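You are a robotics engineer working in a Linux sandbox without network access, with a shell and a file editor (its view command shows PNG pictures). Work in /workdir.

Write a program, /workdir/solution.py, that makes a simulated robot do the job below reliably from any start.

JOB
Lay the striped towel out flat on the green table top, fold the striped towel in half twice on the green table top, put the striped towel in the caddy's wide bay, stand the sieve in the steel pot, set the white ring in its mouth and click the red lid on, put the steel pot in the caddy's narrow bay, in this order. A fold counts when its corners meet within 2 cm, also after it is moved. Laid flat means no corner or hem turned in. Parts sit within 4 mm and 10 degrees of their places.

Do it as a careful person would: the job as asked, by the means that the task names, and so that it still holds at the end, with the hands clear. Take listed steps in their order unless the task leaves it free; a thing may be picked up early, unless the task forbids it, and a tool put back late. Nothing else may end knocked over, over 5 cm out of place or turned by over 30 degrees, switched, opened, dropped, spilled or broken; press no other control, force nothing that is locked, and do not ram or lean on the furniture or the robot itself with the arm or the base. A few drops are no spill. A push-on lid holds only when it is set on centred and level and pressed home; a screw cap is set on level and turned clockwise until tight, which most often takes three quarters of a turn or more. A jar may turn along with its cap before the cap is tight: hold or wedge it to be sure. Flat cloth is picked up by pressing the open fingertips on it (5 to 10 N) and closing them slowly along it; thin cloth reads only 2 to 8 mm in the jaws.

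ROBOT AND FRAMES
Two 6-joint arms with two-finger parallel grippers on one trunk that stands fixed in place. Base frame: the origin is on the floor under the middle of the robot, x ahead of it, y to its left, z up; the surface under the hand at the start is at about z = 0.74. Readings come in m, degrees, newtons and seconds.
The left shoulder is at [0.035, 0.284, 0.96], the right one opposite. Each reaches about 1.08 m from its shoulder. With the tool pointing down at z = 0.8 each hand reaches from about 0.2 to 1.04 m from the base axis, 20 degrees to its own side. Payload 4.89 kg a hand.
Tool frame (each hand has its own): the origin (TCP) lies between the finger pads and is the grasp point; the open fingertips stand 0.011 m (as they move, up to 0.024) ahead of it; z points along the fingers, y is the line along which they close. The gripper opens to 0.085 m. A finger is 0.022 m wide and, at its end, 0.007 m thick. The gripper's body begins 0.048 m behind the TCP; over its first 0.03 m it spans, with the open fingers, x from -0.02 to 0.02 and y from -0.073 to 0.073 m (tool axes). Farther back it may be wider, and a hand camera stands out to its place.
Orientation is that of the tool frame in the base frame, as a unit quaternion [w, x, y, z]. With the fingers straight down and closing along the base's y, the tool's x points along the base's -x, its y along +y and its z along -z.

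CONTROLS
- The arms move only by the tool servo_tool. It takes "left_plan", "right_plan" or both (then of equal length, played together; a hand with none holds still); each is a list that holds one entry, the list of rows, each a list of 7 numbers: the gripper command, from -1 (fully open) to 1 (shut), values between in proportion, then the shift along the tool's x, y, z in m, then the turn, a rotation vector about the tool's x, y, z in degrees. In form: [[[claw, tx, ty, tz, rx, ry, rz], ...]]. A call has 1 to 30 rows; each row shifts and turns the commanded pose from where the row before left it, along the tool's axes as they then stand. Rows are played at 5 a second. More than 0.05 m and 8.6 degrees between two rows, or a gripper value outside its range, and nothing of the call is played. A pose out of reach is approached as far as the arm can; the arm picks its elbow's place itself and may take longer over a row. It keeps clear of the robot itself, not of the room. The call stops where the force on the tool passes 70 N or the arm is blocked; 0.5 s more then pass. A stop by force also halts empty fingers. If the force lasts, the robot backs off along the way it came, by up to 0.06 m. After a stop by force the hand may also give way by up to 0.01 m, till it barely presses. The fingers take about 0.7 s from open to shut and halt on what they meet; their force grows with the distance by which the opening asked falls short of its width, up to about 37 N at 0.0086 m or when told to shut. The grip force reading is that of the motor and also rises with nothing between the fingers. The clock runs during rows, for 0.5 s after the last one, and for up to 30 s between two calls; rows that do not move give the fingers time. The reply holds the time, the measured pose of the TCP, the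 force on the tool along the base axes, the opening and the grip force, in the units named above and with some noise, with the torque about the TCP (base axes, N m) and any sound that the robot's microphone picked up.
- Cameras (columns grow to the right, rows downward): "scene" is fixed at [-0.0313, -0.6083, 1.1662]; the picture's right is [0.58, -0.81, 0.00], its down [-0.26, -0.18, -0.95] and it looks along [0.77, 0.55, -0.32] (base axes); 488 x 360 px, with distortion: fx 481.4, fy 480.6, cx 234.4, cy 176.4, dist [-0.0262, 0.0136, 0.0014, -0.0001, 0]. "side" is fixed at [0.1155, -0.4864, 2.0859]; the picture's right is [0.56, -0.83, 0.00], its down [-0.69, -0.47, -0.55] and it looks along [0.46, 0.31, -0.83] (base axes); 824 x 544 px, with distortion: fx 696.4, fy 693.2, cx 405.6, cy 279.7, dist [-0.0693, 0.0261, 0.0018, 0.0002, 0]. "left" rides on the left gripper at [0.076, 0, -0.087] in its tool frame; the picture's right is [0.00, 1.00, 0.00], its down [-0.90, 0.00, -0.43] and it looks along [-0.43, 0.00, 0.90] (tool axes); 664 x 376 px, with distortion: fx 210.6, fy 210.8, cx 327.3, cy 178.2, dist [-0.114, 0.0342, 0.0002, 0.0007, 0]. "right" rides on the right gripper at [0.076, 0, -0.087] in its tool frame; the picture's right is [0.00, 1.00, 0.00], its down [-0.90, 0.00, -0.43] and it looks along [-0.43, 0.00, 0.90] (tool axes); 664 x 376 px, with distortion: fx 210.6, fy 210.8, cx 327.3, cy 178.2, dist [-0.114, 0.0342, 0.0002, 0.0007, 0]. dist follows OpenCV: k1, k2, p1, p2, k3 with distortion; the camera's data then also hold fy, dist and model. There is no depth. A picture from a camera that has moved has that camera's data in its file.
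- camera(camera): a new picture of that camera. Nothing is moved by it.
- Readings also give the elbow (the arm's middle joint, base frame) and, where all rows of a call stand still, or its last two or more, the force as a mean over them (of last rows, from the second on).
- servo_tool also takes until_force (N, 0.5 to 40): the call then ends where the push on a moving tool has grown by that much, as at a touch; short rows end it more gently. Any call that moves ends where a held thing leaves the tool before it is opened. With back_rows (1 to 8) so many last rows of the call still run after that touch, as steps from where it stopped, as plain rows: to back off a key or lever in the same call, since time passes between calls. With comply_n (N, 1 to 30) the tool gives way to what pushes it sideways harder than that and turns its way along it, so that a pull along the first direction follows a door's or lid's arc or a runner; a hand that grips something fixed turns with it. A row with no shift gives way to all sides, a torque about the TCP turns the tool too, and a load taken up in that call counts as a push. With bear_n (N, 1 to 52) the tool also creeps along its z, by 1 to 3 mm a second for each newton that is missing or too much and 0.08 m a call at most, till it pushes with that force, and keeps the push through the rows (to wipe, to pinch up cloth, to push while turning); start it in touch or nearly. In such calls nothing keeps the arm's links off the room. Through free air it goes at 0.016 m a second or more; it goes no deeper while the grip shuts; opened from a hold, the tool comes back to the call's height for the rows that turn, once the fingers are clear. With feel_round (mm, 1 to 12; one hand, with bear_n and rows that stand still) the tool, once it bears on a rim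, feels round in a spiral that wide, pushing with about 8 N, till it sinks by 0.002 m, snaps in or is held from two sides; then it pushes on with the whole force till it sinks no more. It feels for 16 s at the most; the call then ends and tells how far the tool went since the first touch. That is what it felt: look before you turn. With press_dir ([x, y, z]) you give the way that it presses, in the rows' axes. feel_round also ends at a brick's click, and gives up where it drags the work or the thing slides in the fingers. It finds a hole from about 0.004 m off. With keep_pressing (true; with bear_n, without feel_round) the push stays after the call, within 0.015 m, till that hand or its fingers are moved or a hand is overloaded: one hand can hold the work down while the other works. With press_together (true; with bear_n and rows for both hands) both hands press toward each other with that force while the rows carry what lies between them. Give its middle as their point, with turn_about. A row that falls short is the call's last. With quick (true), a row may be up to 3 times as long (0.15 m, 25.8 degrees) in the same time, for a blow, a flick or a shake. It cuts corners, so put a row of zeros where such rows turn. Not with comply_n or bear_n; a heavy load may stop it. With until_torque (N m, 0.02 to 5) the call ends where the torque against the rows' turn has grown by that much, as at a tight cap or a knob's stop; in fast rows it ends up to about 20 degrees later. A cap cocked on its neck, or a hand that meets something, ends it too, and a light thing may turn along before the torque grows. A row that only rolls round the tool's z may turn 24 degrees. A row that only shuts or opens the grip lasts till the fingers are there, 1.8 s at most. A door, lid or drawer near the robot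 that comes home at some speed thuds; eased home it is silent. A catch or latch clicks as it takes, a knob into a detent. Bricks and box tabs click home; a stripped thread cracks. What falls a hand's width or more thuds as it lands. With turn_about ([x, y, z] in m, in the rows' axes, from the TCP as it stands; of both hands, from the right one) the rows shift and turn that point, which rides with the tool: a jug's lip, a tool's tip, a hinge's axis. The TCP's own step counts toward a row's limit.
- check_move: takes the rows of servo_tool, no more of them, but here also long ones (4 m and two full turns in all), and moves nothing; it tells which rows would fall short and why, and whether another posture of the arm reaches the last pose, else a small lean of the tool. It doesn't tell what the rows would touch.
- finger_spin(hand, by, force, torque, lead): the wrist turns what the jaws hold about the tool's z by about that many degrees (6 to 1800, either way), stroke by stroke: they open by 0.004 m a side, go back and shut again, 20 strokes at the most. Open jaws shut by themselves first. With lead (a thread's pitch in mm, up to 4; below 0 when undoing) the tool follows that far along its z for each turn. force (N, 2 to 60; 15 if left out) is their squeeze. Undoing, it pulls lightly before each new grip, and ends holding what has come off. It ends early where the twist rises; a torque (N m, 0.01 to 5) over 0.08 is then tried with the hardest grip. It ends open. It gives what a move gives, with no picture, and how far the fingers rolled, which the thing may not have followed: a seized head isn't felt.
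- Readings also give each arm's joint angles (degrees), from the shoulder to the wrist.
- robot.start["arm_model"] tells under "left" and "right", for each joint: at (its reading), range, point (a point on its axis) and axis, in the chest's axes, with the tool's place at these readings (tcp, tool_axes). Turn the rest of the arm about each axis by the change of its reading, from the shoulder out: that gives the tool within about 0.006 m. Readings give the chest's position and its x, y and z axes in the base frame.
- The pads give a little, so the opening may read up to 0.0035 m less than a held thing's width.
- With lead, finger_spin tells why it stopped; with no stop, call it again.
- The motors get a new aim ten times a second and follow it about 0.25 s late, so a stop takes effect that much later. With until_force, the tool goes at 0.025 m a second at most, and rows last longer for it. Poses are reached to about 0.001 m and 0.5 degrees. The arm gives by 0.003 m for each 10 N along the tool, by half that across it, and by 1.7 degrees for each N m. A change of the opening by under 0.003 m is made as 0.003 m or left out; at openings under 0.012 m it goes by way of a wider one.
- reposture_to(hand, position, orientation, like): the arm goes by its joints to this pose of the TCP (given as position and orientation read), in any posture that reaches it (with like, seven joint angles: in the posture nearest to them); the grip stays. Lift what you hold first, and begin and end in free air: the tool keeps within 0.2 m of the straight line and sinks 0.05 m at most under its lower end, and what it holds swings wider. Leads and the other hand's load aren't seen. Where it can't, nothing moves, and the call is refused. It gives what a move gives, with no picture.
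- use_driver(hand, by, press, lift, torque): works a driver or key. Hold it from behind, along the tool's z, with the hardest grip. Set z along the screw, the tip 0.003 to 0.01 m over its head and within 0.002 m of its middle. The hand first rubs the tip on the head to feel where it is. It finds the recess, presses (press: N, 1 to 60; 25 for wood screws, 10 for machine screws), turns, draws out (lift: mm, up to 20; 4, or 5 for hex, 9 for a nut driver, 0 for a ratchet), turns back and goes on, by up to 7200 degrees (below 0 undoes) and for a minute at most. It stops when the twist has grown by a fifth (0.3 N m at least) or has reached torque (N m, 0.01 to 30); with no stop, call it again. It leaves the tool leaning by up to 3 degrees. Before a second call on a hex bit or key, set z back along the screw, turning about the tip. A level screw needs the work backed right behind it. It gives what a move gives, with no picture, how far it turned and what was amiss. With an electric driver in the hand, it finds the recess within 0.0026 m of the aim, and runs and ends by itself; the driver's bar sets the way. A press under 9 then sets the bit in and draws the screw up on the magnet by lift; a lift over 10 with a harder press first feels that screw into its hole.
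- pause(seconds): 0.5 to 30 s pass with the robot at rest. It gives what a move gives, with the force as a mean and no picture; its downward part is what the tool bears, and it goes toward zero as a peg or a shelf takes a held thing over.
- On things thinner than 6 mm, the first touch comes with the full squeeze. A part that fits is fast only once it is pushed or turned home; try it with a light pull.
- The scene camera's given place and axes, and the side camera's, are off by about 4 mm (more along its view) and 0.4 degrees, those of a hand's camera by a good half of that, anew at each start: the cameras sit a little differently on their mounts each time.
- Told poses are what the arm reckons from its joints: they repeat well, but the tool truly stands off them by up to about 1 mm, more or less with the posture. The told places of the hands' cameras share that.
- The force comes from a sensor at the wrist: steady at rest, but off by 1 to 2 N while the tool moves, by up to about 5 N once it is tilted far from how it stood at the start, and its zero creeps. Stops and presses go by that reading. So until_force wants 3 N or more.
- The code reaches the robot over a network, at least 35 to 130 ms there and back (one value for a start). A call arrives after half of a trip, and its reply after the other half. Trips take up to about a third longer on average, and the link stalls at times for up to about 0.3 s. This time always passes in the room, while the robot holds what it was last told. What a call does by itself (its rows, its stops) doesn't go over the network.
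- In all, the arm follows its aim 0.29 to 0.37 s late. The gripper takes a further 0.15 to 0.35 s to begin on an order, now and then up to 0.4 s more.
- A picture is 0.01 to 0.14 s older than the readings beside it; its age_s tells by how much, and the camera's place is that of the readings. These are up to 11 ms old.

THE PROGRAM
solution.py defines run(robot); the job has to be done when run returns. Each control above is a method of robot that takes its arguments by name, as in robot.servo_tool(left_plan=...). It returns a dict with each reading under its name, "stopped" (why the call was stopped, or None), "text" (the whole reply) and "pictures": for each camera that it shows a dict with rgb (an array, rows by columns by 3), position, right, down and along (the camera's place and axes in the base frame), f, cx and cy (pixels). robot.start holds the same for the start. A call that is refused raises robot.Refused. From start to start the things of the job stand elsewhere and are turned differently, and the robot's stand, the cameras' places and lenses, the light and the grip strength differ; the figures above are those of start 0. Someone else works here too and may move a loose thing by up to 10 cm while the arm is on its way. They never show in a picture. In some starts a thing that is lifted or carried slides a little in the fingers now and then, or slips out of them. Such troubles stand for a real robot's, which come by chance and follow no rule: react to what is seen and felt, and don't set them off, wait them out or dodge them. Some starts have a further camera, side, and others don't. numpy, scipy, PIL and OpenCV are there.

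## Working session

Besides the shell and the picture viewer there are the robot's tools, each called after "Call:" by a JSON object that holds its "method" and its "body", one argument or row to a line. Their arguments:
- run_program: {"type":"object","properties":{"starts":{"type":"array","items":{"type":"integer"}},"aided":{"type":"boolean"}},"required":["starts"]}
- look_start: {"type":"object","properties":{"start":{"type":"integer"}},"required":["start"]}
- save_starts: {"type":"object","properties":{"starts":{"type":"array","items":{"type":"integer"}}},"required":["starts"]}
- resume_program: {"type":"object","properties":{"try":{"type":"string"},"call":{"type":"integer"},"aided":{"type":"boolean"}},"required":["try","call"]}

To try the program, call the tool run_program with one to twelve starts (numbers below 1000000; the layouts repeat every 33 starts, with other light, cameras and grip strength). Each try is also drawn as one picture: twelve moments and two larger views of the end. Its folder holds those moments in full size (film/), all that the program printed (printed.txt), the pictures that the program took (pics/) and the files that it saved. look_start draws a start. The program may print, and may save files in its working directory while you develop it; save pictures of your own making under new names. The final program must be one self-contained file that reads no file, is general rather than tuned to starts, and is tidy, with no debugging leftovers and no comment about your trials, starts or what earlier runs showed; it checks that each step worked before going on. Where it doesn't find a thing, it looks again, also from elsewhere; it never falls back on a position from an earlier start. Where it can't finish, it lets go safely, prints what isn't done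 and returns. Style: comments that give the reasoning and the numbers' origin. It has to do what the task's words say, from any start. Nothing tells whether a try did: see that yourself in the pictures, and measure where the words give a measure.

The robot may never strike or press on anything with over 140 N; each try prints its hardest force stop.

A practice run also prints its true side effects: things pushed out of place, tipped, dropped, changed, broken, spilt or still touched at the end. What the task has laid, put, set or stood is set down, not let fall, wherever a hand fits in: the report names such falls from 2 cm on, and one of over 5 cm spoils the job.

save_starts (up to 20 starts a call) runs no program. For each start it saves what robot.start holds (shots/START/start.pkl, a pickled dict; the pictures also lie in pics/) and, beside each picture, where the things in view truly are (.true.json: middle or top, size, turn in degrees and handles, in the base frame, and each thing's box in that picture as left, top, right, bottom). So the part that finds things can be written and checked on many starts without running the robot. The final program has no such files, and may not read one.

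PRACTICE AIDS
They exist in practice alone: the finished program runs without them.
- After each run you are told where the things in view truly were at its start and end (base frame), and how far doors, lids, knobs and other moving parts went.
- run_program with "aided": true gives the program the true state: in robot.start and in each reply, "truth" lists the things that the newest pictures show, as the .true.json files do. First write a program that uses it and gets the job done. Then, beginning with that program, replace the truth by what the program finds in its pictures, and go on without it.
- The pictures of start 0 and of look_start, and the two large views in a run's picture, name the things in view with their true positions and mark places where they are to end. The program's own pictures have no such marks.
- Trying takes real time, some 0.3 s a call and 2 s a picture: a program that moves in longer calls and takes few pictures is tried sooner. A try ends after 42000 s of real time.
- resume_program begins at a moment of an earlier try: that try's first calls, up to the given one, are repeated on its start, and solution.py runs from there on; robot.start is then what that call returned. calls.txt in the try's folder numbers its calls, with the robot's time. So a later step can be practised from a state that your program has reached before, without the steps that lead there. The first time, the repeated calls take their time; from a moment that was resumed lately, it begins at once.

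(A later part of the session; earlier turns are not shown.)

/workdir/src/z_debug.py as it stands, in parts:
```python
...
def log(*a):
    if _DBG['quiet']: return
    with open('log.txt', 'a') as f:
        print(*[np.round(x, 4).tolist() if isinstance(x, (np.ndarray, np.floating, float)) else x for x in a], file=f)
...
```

Call:
{"method": "run_program", "body": {
  "starts": [198,200,203,205,208,211,212,213,215,217,218,219],
  "aided": true
}}

```text
start 198: the program ran to its end; ended at 332 s after 202 calls; force stops 0; side effects: none; picture: runs/025_start198/film.png
truly, at the start (base frame, m): striped towel middle [0.906, 0.158, 0.758], its own corners [[0.771, 0.143, 0.773], [0.868, 0.166, 0.741], [1.013, 0.236, 0.741], [0.919, 0.059, 0.741]], 25% lying open; green table top top [0.875, 0.15, 0.74], turned -90.0 degrees; caddy's wide bay top [0.905, -0.213, 0.745], turned -90.0 degrees; steel pot middle [0.669, -0.248, 0.768], turned -95.0 degrees; brass sieve middle [0.625, -0.123, 0.764], turned 88.0 degrees; splash ring middle [0.701, -0.12, 0.747], turned -79.0 degrees; washer lid middle [0.679, -0.325, 0.75], turned 166.0 degrees; caddy's narrow bay top [0.905, -0.34, 0.745], turned -90.0 degrees; wooden caddy middle [0.905, -0.25, 0.756], turned -90.0 degrees
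truly, at the end (base frame, m): striped towel middle [0.917, -0.208, 0.749], its own corners [[0.815, -0.146, 0.756], [0.815, -0.147, 0.751], [0.819, -0.142, 0.751], [0.821, -0.144, 0.746]], 25% lying open; green table top top [0.875, 0.15, 0.74], turned -90.0 degrees; caddy's wide bay top [0.905, -0.213, 0.745], turned -90.0 degrees; steel pot middle [0.903, -0.343, 0.773], turned -96.0 degrees; brass sieve middle [0.904, -0.342, 0.773], turned 86.0 degrees; splash ring middle [0.903, -0.342, 0.802], turned -78.0 degrees; washer lid middle [0.903, -0.343, 0.802], turned 166.0 degrees; caddy's narrow bay top [0.905, -0.34, 0.745], turned -90.0 degrees; folded yellow t-shirt middle [0.808, 0.548, 0.77], turned -89.0 degrees; folded yellow t-shirt middle [0.803, 0.552, 0.75], turned -91.0 degrees; door lever middle [0.489, 0.772, 1.021], turned to -0.0 degrees (shut 0.0, open 40.0); wooden caddy middle [0.905, -0.25, 0.756], turned -90.0 degrees
truly, parts that move: door lever turns from 0 (shut) to 40 (open) degrees: -0 at the start, -0 to -0 on the way, -0 at the end
The job is done.

start 200: the program ran to its end; ended at 803 s after 431 calls; force stops 0; side effects: none; picture: runs/025_start200/film.png
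truly, at the start (base frame, m): striped towel middle [0.968, 0.261, 0.76], its own corners [[0.838, 0.206, 0.758], [0.927, 0.228, 0.741], [1.053, 0.365, 0.741], [1.004, 0.356, 0.741]], 20% lying open; green table top top [0.875, 0.2, 0.74], turned -90.0 degrees; caddy's wide bay top [0.905, -0.163, 0.745], turned -90.0 degrees; steel pot middle [0.718, -0.111, 0.768], turned -159.0 degrees; brass sieve middle [0.667, -0.247, 0.764], turned 60.0 degrees; splash ring middle [0.624, -0.069, 0.747], turned -14.0 degrees; washer lid middle [0.669, -0.331, 0.75], turned 28.0 degrees; caddy's narrow bay top [0.905, -0.29, 0.745], turned -90.0 degrees; wooden caddy middle [0.905, -0.2, 0.756], turned -90.0 degrees
truly, at the end (base frame, m): striped towel middle [0.696, 0.176, 0.744], its own corners [[0.595, 0.237, 0.741], [0.6, 0.239, 0.742], [0.593, 0.239, 0.742], [0.601, 0.241, 0.745]], 26% lying open; green table top top [0.875, 0.2, 0.74], turned -90.0 degrees; caddy's wide bay top [0.905, -0.163, 0.745], turned -90.0 degrees; steel pot middle [0.718, -0.111, 0.768], turned -159.0 degrees; brass sieve middle [0.667, -0.247, 0.764], turned 60.0 degrees; splash ring middle [0.624, -0.069, 0.747], turned -14.0 degrees; washer lid middle [0.669, -0.331, 0.75], turned 28.0 degrees; caddy's narrow bay top [0.905, -0.29, 0.745], turned -90.0 degrees; folded yellow t-shirt middle [0.808, 0.598, 0.77], turned -89.0 degrees; folded yellow t-shirt middle [0.803, 0.602, 0.75], turned -91.0 degrees; wooden caddy middle [0.905, -0.2, 0.756], turned -90.0 degrees; door lever middle [0.489, 0.822, 1.021], turned to -0.0 degrees (shut 0.0, open 40.0)
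truly, parts that move: door lever turns from 0 (shut) to 40 (open) degrees: -0 at the start, -0 to -0 on the way, -0 at the end
Stopped, as dev time limit. Not done: folding the towel and putting it in the wide bay; putting the pot together; putting the pot in the narrow bay

start 203: the program ran to its end; ended at 443 s after 282 calls; force stops 0; side effects: none; picture: runs/025_start203/film.png
truly, at the start (base frame, m): striped towel middle [0.899, 0.213, 0.757], its own corners [[0.785, 0.183, 0.744], [0.857, 0.223, 0.741], [1.022, 0.28, 0.741], [0.922, 0.129, 0.741]], 23% lying open; green table top top [0.875, 0.15, 0.74], turned -90.0 degrees; caddy's wide bay top [0.905, -0.213, 0.745], turned -90.0 degrees; steel pot middle [0.72, -0.126, 0.768], turned -80.0 degrees; brass sieve middle [0.69, -0.283, 0.764], turned -137.0 degrees; splash ring middle [0.696, -0.202, 0.747], turned -162.0 degrees; washer lid middle [0.69, -0.382, 0.75], turned 66.0 degrees; caddy's narrow bay top [0.905, -0.34, 0.745], turned -90.0 degrees; wooden caddy middle [0.905, -0.25, 0.756], turned -90.0 degrees
truly, at the end (base frame, m): striped towel middle [0.901, -0.214, 0.75], its own corners [[0.791, -0.163, 0.746], [0.818, -0.154, 0.748], [0.804, -0.152, 0.752], [0.809, -0.149, 0.757]], 25% lying open; green table top top [0.875, 0.15, 0.74], turned -90.0 degrees; caddy's wide bay top [0.905, -0.213, 0.745], turned -90.0 degrees; steel pot middle [0.902, -0.341, 0.773], turned -80.0 degrees; brass sieve middle [0.902, -0.341, 0.773], turned -136.0 degrees; splash ring middle [0.902, -0.341, 0.802], turned -171.0 degrees; washer lid middle [0.902, -0.341, 0.802], turned 66.0 degrees; caddy's narrow bay top [0.905, -0.34, 0.745], turned -90.0 degrees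; folded yellow t-shirt middle [0.808, 0.548, 0.77], turned -89.0 degrees; folded yellow t-shirt middle [0.803, 0.552, 0.75], turned -91.0 degrees; door lever middle [0.489, 0.772, 1.021], turned to -0.0 degrees (shut 0.0, open 40.0); wooden caddy middle [0.905, -0.25, 0.756], turned -90.0 degrees
truly, parts that move: door lever turns from 0 (shut) to 40 (open) degrees: -0 at the start, -0 to -0 on the way, -0 at the end
The job is done.

start 205: the program ran to its end; ended at 363 s after 214 calls; force stops 0; side effects: none; picture: runs/025_start205/film.png
truly, at the start (base frame, m): striped towel middle [0.93, 0.217, 0.756], its own corners [[0.816, 0.162, 0.754], [0.882, 0.215, 0.741], [1.046, 0.289, 0.741], [0.957, 0.33, 0.741]], 24% lying open; green table top top [0.875, 0.15, 0.74], turned -90.0 degrees; caddy's wide bay top [0.905, -0.213, 0.745], turned -90.0 degrees; steel pot middle [0.707, -0.173, 0.768], turned 125.0 degrees; brass sieve middle [0.643, -0.319, 0.764], turned 91.0 degrees; splash ring middle [0.643, -0.246, 0.747], turned -3.0 degrees; washer lid middle [0.718, -0.353, 0.75], turned 49.0 degrees; caddy's narrow bay top [0.905, -0.34, 0.745], turned -90.0 degrees
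truly, at the end (base frame, m): striped towel middle [0.909, -0.214, 0.751], its own corners [[0.808, -0.153, 0.759], [0.815, -0.148, 0.761], [0.813, -0.151, 0.758], [0.825, -0.15, 0.756]], 25% lying open; green table top top [0.875, 0.15, 0.74], turned -90.0 degrees; caddy's wide bay top [0.905, -0.213, 0.745], turned -90.0 degrees; steel pot middle [0.903, -0.341, 0.773], turned 120.0 degrees; brass sieve middle [0.904, -0.341, 0.773], turned 87.0 degrees; splash ring middle [0.903, -0.341, 0.802], turned -18.0 degrees; washer lid middle [0.903, -0.341, 0.802], turned 49.0 degrees; caddy's narrow bay top [0.905, -0.34, 0.745], turned -90.0 degrees; folded yellow t-shirt middle [0.808, 0.548, 0.77], turned -89.0 degrees; folded yellow t-shirt middle [0.803, 0.552, 0.75], turned -91.0 degrees; door lever middle [0.489, 0.772, 1.021], turned to -0.0 degrees (shut 0.0, open 40.0); wooden caddy middle [0.905, -0.25, 0.756], turned -90.0 degrees
truly, parts that move: door lever turns from 0 (shut) to 40 (open) degrees: -0 at the start, -0 to -0 on the way, -0 at the end
The job is done.

start 208: the program ran to its end; ended at 371 s after 216 calls; force stops 0; side effects: none; picture: runs/025_start208/film.png
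truly, at the start (base frame, m): striped towel middle [0.907, 0.221, 0.762], its own corners [[0.802, 0.167, 0.744], [0.865, 0.23, 0.741], [1.012, 0.302, 0.741], [0.95, 0.155, 0.741]], 20% lying open; green table top top [0.875, 0.15, 0.74], turned -90.0 degrees; caddy's wide bay top [0.905, -0.213, 0.745], turned -90.0 degrees; steel pot middle [0.615, -0.201, 0.768], turned -80.0 degrees; brass sieve middle [0.717, -0.172, 0.764], turned -75.0 degrees; splash ring middle [0.694, -0.315, 0.747], turned -165.0 degrees; washer lid middle [0.717, -0.418, 0.75], turned -70.0 degrees; caddy's narrow bay top [0.905, -0.34, 0.745], turned -90.0 degrees; folded yellow t-shirt middle [0.808, 0.548, 0.77], turned -89.0 degrees; folded yellow t-shirt middle [0.803, 0.552, 0.75], turned -91.0 degrees
truly, at the end (base frame, m): striped towel middle [0.921, -0.213, 0.75], its own corners [[0.824, -0.153, 0.765], [0.828, -0.151, 0.752], [0.826, -0.146, 0.751], [0.819, -0.15, 0.754]], 27% lying open; green table top top [0.875, 0.15, 0.74], turned -90.0 degrees; caddy's wide bay top [0.905, -0.213, 0.745], turned -90.0 degrees; steel pot middle [0.904, -0.342, 0.773], turned -79.0 degrees; brass sieve middle [0.903, -0.343, 0.773], turned -74.0 degrees; splash ring middle [0.904, -0.342, 0.802], turned -164.0 degrees; washer lid middle [0.904, -0.342, 0.802], turned -70.0 degrees; caddy's narrow bay top [0.905, -0.34, 0.745], turned -90.0 degrees; folded yellow t-shirt middle [0.808, 0.548, 0.77], turned -89.0 degrees; folded yellow t-shirt middle [0.803, 0.552, 0.75], turned -91.0 degrees; door lever middle [0.489, 0.772, 1.021], turned to -0.0 degrees (shut 0.0, open 40.0); wooden caddy middle [0.905, -0.25, 0.756], turned -90.0 degrees
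truly, parts that move: door lever turns from 0 (shut) to 40 (open) degrees: -0 at the start, -0 to -0 on the way, -0 at the end
The job is done.

start 211: the program ran to its end; ended at 532 s after 312 calls; force stops 0; side effects: none; picture: runs/025_start211/film.png
truly, at the start (base frame, m): striped towel middle [0.903, 0.219, 0.758], its own corners [[0.786, 0.174, 0.768], [0.857, 0.221, 0.741], [1.005, 0.266, 0.748], [0.89, 0.315, 0.741]], 24% lying open; green table top top [0.875, 0.15, 0.74], turned -90.0 degrees; caddy's wide bay top [0.905, -0.213, 0.745], turned -90.0 degrees; steel pot middle [0.733, -0.17, 0.768], turned 85.0 degrees; brass sieve middle [0.722, -0.25, 0.764], turned -172.0 degrees; splash ring middle [0.646, -0.184, 0.747], turned -39.0 degrees; washer lid middle [0.682, -0.362, 0.75], turned -2.0 degrees; caddy's narrow bay top [0.905, -0.34, 0.745], turned -90.0 degrees; wooden caddy middle [0.905, -0.25, 0.756], turned -90.0 degrees
truly, at the end (base frame, m): striped towel middle [0.916, -0.204, 0.75], its own corners [[0.82, -0.143, 0.748], [0.809, -0.141, 0.746], [0.82, -0.145, 0.749], [0.813, -0.157, 0.75]], 27% lying open; green table top top [0.875, 0.15, 0.74], turned -90.0 degrees; caddy's wide bay top [0.905, -0.213, 0.745], turned -90.0 degrees; steel pot middle [0.904, -0.34, 0.773], turned 82.0 degrees; brass sieve middle [0.903, -0.339, 0.773], turned -177.0 degrees; splash ring middle [0.904, -0.34, 0.802], turned -42.0 degrees; washer lid middle [0.904, -0.34, 0.802], turned -1.0 degrees; caddy's narrow bay top [0.905, -0.34, 0.745], turned -90.0 degrees; folded yellow t-shirt middle [0.808, 0.548, 0.77], turned -89.0 degrees; folded yellow t-shirt middle [0.803, 0.552, 0.75], turned -91.0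 degrees; door lever middle [0.489, 0.772, 1.021], turned to -0.0 degrees (shut 0.0, open 40.0); wooden caddy middle [0.905, -0.25, 0.756], turned -90.0 degrees
truly, parts that move: door lever turns from 0 (shut) to 40 (open) degrees: -0 at the start, -0 to -0 on the way, -0 at the end
The job is done.

start 212: the program ran to its end; ended at 653 s after 378 calls; force stops 0; side effects: none; picture: runs/025_start212/film.png
truly, at the start (base frame, m): striped towel middle [0.906, 0.208, 0.758], its own corners [[0.772, 0.193, 0.773], [0.868, 0.216, 0.741], [1.013, 0.286, 0.741], [0.92, 0.109, 0.741]], 25% lying open; green table top top [0.875, 0.2, 0.74], turned -90.0 degrees; caddy's wide bay top [0.905, -0.163, 0.745], turned -90.0 degrees; steel pot middle [0.653, -0.066, 0.768], turned 9.0 degrees; brass sieve middle [0.659, -0.139, 0.764], turned 169.0 degrees; splash ring middle [0.731, -0.073, 0.747], turned 84.0 degrees; washer lid middle [0.684, -0.224, 0.75], turned -122.0 degrees; caddy's narrow bay top [0.905, -0.29, 0.745], turned -90.0 degrees
truly, at the end (base frame, m): striped towel middle [0.913, -0.158, 0.75], its own corners [[0.819, -0.095, 0.77], [0.849, -0.12, 0.75], [0.819, -0.091, 0.748], [0.806, -0.091, 0.746]], 26% lying open; green table top top [0.875, 0.2, 0.74], turned -90.0 degrees; caddy's wide bay top [0.905, -0.163, 0.745], turned -90.0 degrees; steel pot middle [0.904, -0.293, 0.773], turned 9.0 degrees; brass sieve middle [0.905, -0.292, 0.773], turned 171.0 degrees; splash ring middle [0.905, -0.293, 0.802], turned 83.0 degrees; washer lid middle [0.904, -0.293, 0.802], turned -122.0 degrees; caddy's narrow bay top [0.905, -0.29, 0.745], turned -90.0 degrees; folded yellow t-shirt middle [0.808,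 0.598, 0.77], turned -89.0 degrees; folded yellow t-shirt middle [0.803, 0.602, 0.75], turned -91.0 degrees; wooden caddy middle [0.905, -0.2, 0.756], turned -90.0 degrees; door lever middle [0.489, 0.822, 1.021], turned to -0.0 degrees (shut 0.0, open 40.0)
truly, parts that move: door lever turns from 0 (shut) to 40 (open) degrees: -0 at the start, -0 to -0 on the way, -0 at the end
The job is done.

start 213: the program ran to its end; ended at 818 s after 419 calls; force stops 0; side effects: none; picture: runs/025_start213/film.png
truly, at the start (base frame, m): striped towel middle [0.906, 0.158, 0.758], its own corners [[0.771, 0.143, 0.773], [0.868, 0.166, 0.741], [1.013, 0.237, 0.741], [0.919, 0.06, 0.741]], 25% lying open; green table top top [0.875, 0.15, 0.74], turned -90.0 degrees; caddy's wide bay top [0.905, -0.213, 0.745], turned -90.0 degrees; steel pot middle [0.682, -0.151, 0.768], turned 83.0 degrees; brass sieve middle [0.717, -0.219, 0.764], turned -166.0 degrees; splash ring middle [0.708, -0.293, 0.747], turned -40.0 degrees; washer lid middle [0.681, -0.391, 0.75], turned -157.0 degrees; caddy's narrow bay top [0.905, -0.34, 0.745], turned -90.0 degrees
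truly, at the end (base frame, m): striped towel middle [0.732, 0.289, 0.753], its own corners [[0.759, 0.1, 0.743], [0.727, 0.102, 0.741], [0.759, 0.307, 0.773], [0.759, 0.315, 0.762]], 25% lying open; green table top top [0.875, 0.15, 0.74], turned -90.0 degrees; caddy's wide bay top [0.905, -0.213, 0.745], turned -90.0 degrees; steel pot middle [0.682, -0.151, 0.768], turned 83.0 degrees; brass sieve middle [0.717, -0.219, 0.764], turned -166.0 degrees; splash ring middle [0.708, -0.293, 0.747], turned -40.0 degrees; washer lid middle [0.681, -0.391, 0.75], turned -157.0 degrees; caddy's narrow bay top [0.905, -0.34, 0.745], turned -90.0 degrees; folded yellow t-shirt middle [0.808, 0.548, 0.77], turned -89.0 degrees; folded yellow t-shirt middle [0.803, 0.552, 0.75], turned -91.0 degrees; door lever middle [0.489, 0.772, 1.021], turned to -0.0 degrees (shut 0.0, open 40.0); wooden caddy middle [0.905, -0.25, 0.756], turned -90.0 degrees
truly, parts that move: door lever turns from 0 (shut) to 40 (open) degrees: -0 at the start, -0 to -0 on the way, -0 at the end
Stopped, as dev time limit. Not done: folding the towel and putting it in the wide bay; putting the pot together; putting the pot in the narrow bay

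start 215: the program ran to its end; ended at 817 s after 418 calls; force stops 0; side effects: none; picture: runs/025_start215/film.png
truly, at the start (base frame, m): striped towel middle [0.906, 0.158, 0.758], its own corners [[0.771, 0.143, 0.773], [0.868, 0.166, 0.741], [1.013, 0.236, 0.741], [0.919, 0.059, 0.741]], 25% lying open; green table top top [0.875, 0.15, 0.74], turned -90.0 degrees; caddy's wide bay top [0.905, -0.213, 0.745], turned -90.0 degrees; steel pot middle [0.723, -0.158, 0.768], turned 53.0 degrees; brass sieve middle [0.681, -0.291, 0.764], turned -166.0 degrees; splash ring middle [0.635, -0.145, 0.747], turned -111.0 degrees; washer lid middle [0.664, -0.364, 0.75], turned 88.0 degrees; caddy's narrow bay top [0.905, -0.34, 0.745], turned -90.0 degrees; wooden caddy middle [0.905, -0.25, 0.756], turned -90.0 degrees
truly, at the end (base frame, m): striped towel middle [0.749, 0.242, 0.749], its own corners [[0.752, 0.156, 0.741], [0.779, 0.028, 0.749], [0.706, 0.361, 0.742], [0.71, 0.376, 0.741]], 53% lying open; green table top top [0.875, 0.15, 0.74], turned -90.0 degrees; caddy's wide bay top [0.905, -0.213, 0.745], turned -90.0 degrees; steel pot middle [0.723, -0.158, 0.768], turned 53.0 degrees; brass sieve middle [0.681, -0.291, 0.764], turned -166.0 degrees; splash ring middle [0.635, -0.145, 0.747], turned -111.0 degrees; washer lid middle [0.664, -0.364, 0.75], turned 88.0 degrees; caddy's narrow bay top [0.905, -0.34, 0.745], turned -90.0 degrees; folded yellow t-shirt middle [0.808, 0.548, 0.77], turned -89.0 degrees; folded yellow t-shirt middle [0.803, 0.552, 0.75], turned -91.0 degrees; door lever middle [0.489, 0.772, 1.021], turned to -0.0 degrees (shut 0.0, open 40.0); wooden caddy middle [0.905, -0.25, 0.756],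 turned -90.0 degrees
truly, parts that move: door lever turns from 0 (shut) to 40 (open) degrees: -0 at the start, -0 to -0 on the way, -0 at the end
Stopped, as dev time limit. Not done: folding the towel and putting it in the wide bay; putting the pot together; putting the pot in the narrow bay

start 217: the program ran to its end; ended at 805 s after 407 calls; force stops 0; side effects: none; picture: runs/025_start217/film.png
truly, at the start (base frame, m): striped towel middle [0.912, 0.129, 0.76], its own corners [[0.805, 0.078, 0.76], [0.864, 0.156, 0.741], [1.026, 0.213, 0.741], [0.962, 0.033, 0.741]], 23% lying open; caddy's wide bay top [0.955, -0.213, 0.745], turned -90.0 degrees; steel pot middle [0.73, -0.153, 0.768], turned 56.0 degrees; brass sieve middle [0.706, -0.264, 0.764], turned -107.0 degrees; splash ring middle [0.771, -0.26, 0.747], turned 179.0 degrees; washer lid middle [0.735, -0.356, 0.75], turned -16.0 degrees; caddy's narrow bay top [0.955, -0.34, 0.745], turned -90.0 degrees
truly, at the end (base frame, m): striped towel middle [0.908, 0.152, 0.75], its own corners [[0.822, -0.024, 0.747], [0.904, 0.016, 0.767], [0.846, 0.223, 0.75], [0.933, 0.319, 0.744]], 37% lying open; green table top top [0.925, 0.15, 0.74], turned -90.0 degrees; caddy's wide bay top [0.955, -0.213, 0.745], turned -90.0 degrees; steel pot middle [0.73, -0.153, 0.768], turned 56.0 degrees; brass sieve middle [0.706, -0.264, 0.764], turned -107.0 degrees; splash ring middle [0.771, -0.26, 0.747], turned 179.0 degrees; washer lid middle [0.735, -0.356, 0.75], turned -16.0 degrees; caddy's narrow bay top [0.955, -0.34, 0.745], turned -90.0 degrees; door lever middle [0.539, 0.772, 1.021], turned to -0.0 degrees (shut 0.0, open 40.0); folded yellow t-shirt middle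 [0.858, 0.548, 0.77], turned -89.0 degrees; folded yellow t-shirt middle [0.853, 0.552, 0.75], turned -91.0 degrees; wooden caddy middle [0.955, -0.25, 0.756], turned -90.0 degrees
truly, parts that move: door lever turns from 0 (shut) to 40 (open) degrees: -0 at the start, -0 to -0 on the way, -0 at the end
Stopped, as dev time limit. Not done: folding the towel and putting it in the wide bay; putting the pot together; putting the pot in the narrow bay

start 218: the program ran to its end; ended at 806 s after 377 calls; force stops 0; side effects: none; picture: runs/025_start218/film.png
truly, at the start (base frame, m): striped towel middle [0.941, 0.215, 0.761], its own corners [[0.826, 0.185, 0.758], [0.906, 0.213, 0.741], [1.053, 0.289, 0.741], [0.925, 0.3, 0.741]], 23% lying open; green table top top [0.875, 0.15, 0.74], turned -90.0 degrees; caddy's wide bay top [0.905, -0.213, 0.745], turned -90.0 degrees; steel pot middle [0.714, -0.12, 0.768], turned 45.0 degrees; brass sieve middle [0.715, -0.279, 0.764], turned -159.0 degrees; splash ring middle [0.705, -0.203, 0.747], turned -54.0 degrees; washer lid middle [0.65, -0.368, 0.75], turned 74.0 degrees; caddy's narrow bay top [0.905, -0.34, 0.745], turned -90.0 degrees; wooden caddy middle [0.905, -0.25, 0.756], turned -90.0 degrees
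truly, at the end (base frame, m): striped towel middle [0.74, 0.17, 0.744], its own corners [[0.63, 0.229, 0.745], [0.631, 0.228, 0.743], [0.645, 0.228, 0.743], [0.644, 0.231, 0.742]], 26% lying open; green table top top [0.875, 0.15, 0.74], turned -90.0 degrees; caddy's wide bay top [0.905, -0.213, 0.745], turned -90.0 degrees; steel pot middle [0.714, -0.12, 0.768], turned 45.0 degrees; brass sieve middle [0.715, -0.279, 0.764], turned -159.0 degrees; splash ring middle [0.705, -0.203, 0.747], turned -54.0 degrees; washer lid middle [0.65, -0.368, 0.75], turned 74.0 degrees; caddy's narrow bay top [0.905, -0.34, 0.745], turned -90.0 degrees; folded yellow t-shirt middle [0.808, 0.548, 0.77], turned -89.0 degrees; folded yellow t-shirt middle [0.803, 0.552, 0.75], turned -91.0 degrees; door lever middle [0.489, 0.772, 1.021], turned to -0.0 degrees (shut 0.0, open 40.0); wooden caddy middle [0.905, -0.25, 0.756], turned -90.0 degrees
truly, parts that move: door lever turns from 0 (shut) to 40 (open) degrees: -0 at the start, -0 to -0 on the way, -0 at the end
Stopped, as dev time limit. Not done: folding the towel and putting it in the wide bay; putting the pot together; putting the pot in the narrow bay

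start 219: the program ran to its end; ended at 569 s after 331 calls; force stops 0; side effects: none; picture: runs/025_start219/film.png
truly, at the start (base frame, m): striped towel middle [0.858, 0.152, 0.761], its own corners [[0.752, 0.105, 0.766], [0.814, 0.167, 0.741], [0.984, 0.227, 0.741], [0.87, 0.057, 0.741]], 22% lying open; green table top top [0.875, 0.15, 0.74], turned -90.0 degrees; caddy's wide bay top [0.905, -0.213, 0.745], turned -90.0 degrees; steel pot middle [0.723, -0.163, 0.768], turned 32.0 degrees; brass sieve middle [0.649, -0.128, 0.764], turned -122.0 degrees; splash ring middle [0.668, -0.247, 0.747], turned 4.0 degrees; washer lid middle [0.719, -0.361, 0.75], turned -111.0 degrees; caddy's narrow bay top [0.905, -0.34, 0.745], turned -90.0 degrees; folded yellow t-shirt middle [0.808, 0.548, 0.77], turned -89.0 degrees; folded yellow t-shirt middle [0.803, 0.552, 0.75], turned -91.0 degrees; wooden caddy middle [0.905, -0.25, 0.756], turned -90.0 degrees
truly, at the end (base frame, m): striped towel middle [0.916, -0.208, 0.749], its own corners [[0.815, -0.146, 0.753], [0.81, -0.146, 0.747], [0.82, -0.146, 0.753], [0.817, -0.153, 0.755]], 26% lying open; green table top top [0.875, 0.15, 0.74], turned -90.0 degrees; caddy's wide bay top [0.905, -0.213, 0.745], turned -90.0 degrees; steel pot middle [0.904, -0.34, 0.773], turned 37.0 degrees; brass sieve middle [0.904, -0.339, 0.773], turned -115.0 degrees; splash ring middle [0.904, -0.34, 0.802], turned 5.0 degrees; washer lid middle [0.904, -0.34, 0.802], turned -111.0 degrees; caddy's narrow bay top [0.905, -0.34, 0.745], turned -90.0 degrees; folded yellow t-shirt middle [0.808, 0.548, 0.77], turned -89.0 degrees; folded yellow t-shirt middle [0.803, 0.552, 0.75], turned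 -91.0 degrees; door lever middle [0.489, 0.772, 1.021], turned to -0.0 degrees (shut 0.0, open 40.0); wooden caddy middle [0.905, -0.25, 0.756], turned -90.0 degrees
truly, parts that move: door lever turns from 0 (shut) to 40 (open) degrees: -0 at the start, -0 to -0 on the way, -0 at the end
The job is done.
```

```bash
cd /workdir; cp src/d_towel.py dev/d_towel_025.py
cat > dev/story.py <<'EOF'
# story.py RUN [starts]: one compact line of events per start
import sys,glob,re,ast,numpy as np
run=sys.argv[1]
for d in sorted(glob.glob(f'runs/{run}_start*'),key=lambda d:int(d.split('start')[-1])):
    s=d.split('start')[-1]
    if sys.argv[2:] and s not in sys.argv[2:]: continue
    out=[];t=0;dd=None;shape=None;n=0
    for l in open(d+'/log.txt'):
        w=l.split()
        if not w: continue
        m=re.match(r'\[(\d+)\] t=([\d.]+)',l)
        if m:
            t=float(m[2]);n=m[1]
            if 'left the tool' in l: out.append('slip')
            if 'out of reach' in l: out.append('REACH')
            if re.search('blocked|70 N|force on the tool',l): out.append('BLOCK')
        if l.startswith('{') and 'redo' in l: out.append('(redo)')
        m=re.search(r'd01,23,03,12,02,13 (\[.*\])',l)
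        if m: dd=ast.literal_eval(m[1])
        if w[0]=='hang': out.append('H')
        if w[0]=='hem': out.append('f' if w[1]=='faces' else 'p')
        if w[0]=='fetch': out.append('FETCH')
        if w[0]=='edge': out.append('e')
        if w[0]=='FLAT': out.append(f'\n     FLAT[{n}]@{t:.0f}')
        if w[0]=='FOLD1': out.append(f'F1[{n}]{dd[:2] if dd else ""}')
        if w[0]=='TURNED': out.append('T')
        if w[0] in('FOLD2','TURNED2','STOWED'): out.append(f'{w[0]}[{n}]({max(dd) if dd else ""})'+(w[1] if w[0]=='STOWED' else ''))
        if w[0] in('DONE','TROUBLE'): out.append(l.strip()+f'@{t:.0f}')
    print(s,' '.join(out))
EOF
python3 dev/story.py 025
```

```text
198 H p BLOCK f e 
     FLAT[46]@100 e F1[70][12, 28] T e FOLD2[96](20) TURNED2[104](18) e STOWED[125](12)True BLOCK BLOCK BLOCK BLOCK DONE@329
200 H p BLOCK 
     FLAT[28]@64 e F1[52][11, 4] T e FOLD2[80](21) TURNED2[88](21) e STOWED[109](24)False BLOCK FETCH H BLOCK H BLOCK p BLOCK f e 
     FLAT[185]@357 e F1[209][11, 6] T e FOLD2[235](5) TURNED2[243](6) e STOWED[264](18)False BLOCK FETCH H BLOCK H BLOCK p BLOCK H BLOCK f e 
     FLAT[356]@688 e F1[380][5, 6] T e FOLD2[408](9) TURNED2[416](9) e TROUBLE dev time limit@800
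203 H p 
     FLAT[26]@66 e F1[50][8, 7] T e FOLD2[76](30) H BLOCK f e 
     FLAT[110]@203 e F1[134][5, 9] T e FOLD2[158](11) TURNED2[166](12) e STOWED[187](29)True BLOCK BLOCK BLOCK BLOCK BLOCK BLOCK DONE@440
205 H REACH H BLOCK p f e 
     FLAT[57]@118 e F1[81][5, 4] T e FOLD2[105](17) TURNED2[113](16) e STOWED[136](18)True BLOCK BLOCK BLOCK BLOCK DONE@361
208 H H p BLOCK f e 
     FLAT[56]@120 e F1[80][12, 6] T e FOLD2[104](20) TURNED2[112](19) e STOWED[133](16)True BLOCK BLOCK BLOCK BLOCK DONE@368
211 (redo) H H p BLOCK 
     FLAT[38]@84 e F1[62][9, 6] T e FOLD2[88](17) TURNED2[96](18) e STOWED[117](25)False BLOCK FETCH H BLOCK p 
     FLAT[154]@300 e F1[178][5, 12] T e FOLD2[204](19) TURNED2[212](18) e STOWED[233](17)True BLOCK BLOCK BLOCK BLOCK DONE@529
212 H p p p 
     FLAT[46]@108 e F1[70][13, 12] T e FOLD2[98](23) H p BLOCK 
     FLAT[123]@240 e F1[147][2, 19] T e FOLD2[173](20) H p BLOCK f e 
     FLAT[217]@402 e F1[241][28, 9] T e FOLD2[267](49) TURNED2[275](51) e STOWED[296](52)True BLOCK BLOCK BLOCK BLOCK DONE@651
213 H p BLOCK f e 
     FLAT[46]@98 e F1[70][17, 9] T e FOLD2[96](20) TURNED2[104](18) e e e STOWED[165](17)False H BLOCK p p BLOCK f e 
     FLAT[219]@418 e F1[243][12, 5] T e FOLD2[267](17) H H H H BLOCK p BLOCK p p BLOCK H f e 
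     FLAT[372]@736 e F1[396][6, 5] T e TROUBLE dev time limit@802
215 H p BLOCK f e 
     FLAT[48]@98 e F1[72][8, 11] T e FOLD2[98](12) TURNED2[106](12) e STOWED[127](18)False BLOCK FETCH H BLOCK p BLOCK p BLOCK f e 
     FLAT[195]@379 e F1[219][30, 62] H p p BLOCK f e p H p 
     FLAT[295]@581 e F1[319][21, 21] T e FOLD2[345](22) TURNED2[353](22) e STOWED[374](31)False BLOCK FETCH H p slip p TROUBLE dev time limit@802
217 (redo) H BLOCK p BLOCK p BLOCK H p 
     FLAT[65]@160 e F1[89][7, 8] T e FOLD2[117](9) TURNED2[125](8) TURNED2[131](12) TURNED2[137](12) e STOWED[158](66)True BLOCK FETCH H BLOCK f e f e 
     FLAT[225]@448 e F1[249][9, 4] T e FOLD2[277](13) TURNED2[285](11) TURNED2[291](12) TURNED2[297](12) REACH e REACH REACH REACH REACH STOWED[314](14)False H H BLOCK H p BLOCK p BLOCK p BLOCK H BLOCK TROUBLE dev time limit@802
218 (redo) H p BLOCK 
     FLAT[27]@66 e F1[51][3, 5] T e FOLD2[75](17) TURNED2[83](16) e STOWED[104](9)True BLOCK FETCH H BLOCK p slip H slip H H BLOCK p p BLOCK f e H H p BLOCK p BLOCK f e f e 
     FLAT[316]@703 e F1[340][4, 4] T e FOLD2[364](16) TURNED2[372](15) TROUBLE dev time limit@802
219 H BLOCK p BLOCK p f e 
     FLAT[58]@119 e F1[82][12, 9] T e FOLD2[106](16) TURNED2[114](15) e STOWED[137](18)False BLOCK FETCH H BLOCK p BLOCK 
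     FLAT[172]@327 e F1[196][10, 6] T e FOLD2[220](12) TURNED2[228](9) e STOWED[249](13)True BLOCK BLOCK BLOCK BLOCK BLOCK DONE@567
```

```bash
cd /workdir; ls; ls dev src; wc -l src/*
```

```text
dev
pics
runs
shots
solution.py
src
start0
dev:
base0.py
base1.py
bay.py
build.py
calib.py
crop.py
d_towel_019.py
d_towel_020.py
d_towel_023.py
d_towel_024.py
d_towel_025.py
e1.py
e2.py
e3.py
e4.py
e5.py
e6.py
e7.py
fake.py
fake2.py
grabs.py
hems.py
kin.py
l.sh
m.png
m2.png
mont.py
offs.py
old_d_towel.py
p1.py
p2.py
pick.py
pick2.py
ps.sh
s.sh
seq.py
stage.py
story.py
t1.py
t2.py
t3.py
t4.py
track.py
util.py
x1.py
x2.py

src:
a_geom.py
b_move.py
c_see.py
d_towel.py
e_parts_see.py
f_parts.py
y_main.py
z_debug.py
  154 src/a_geom.py
  107 src/b_move.py
  336 src/c_see.py
  678 src/d_towel.py
  134 src/e_parts_see.py
  273 src/f_parts.py
   24 src/y_main.py
   78 src/z_debug.py
 1784 total
```

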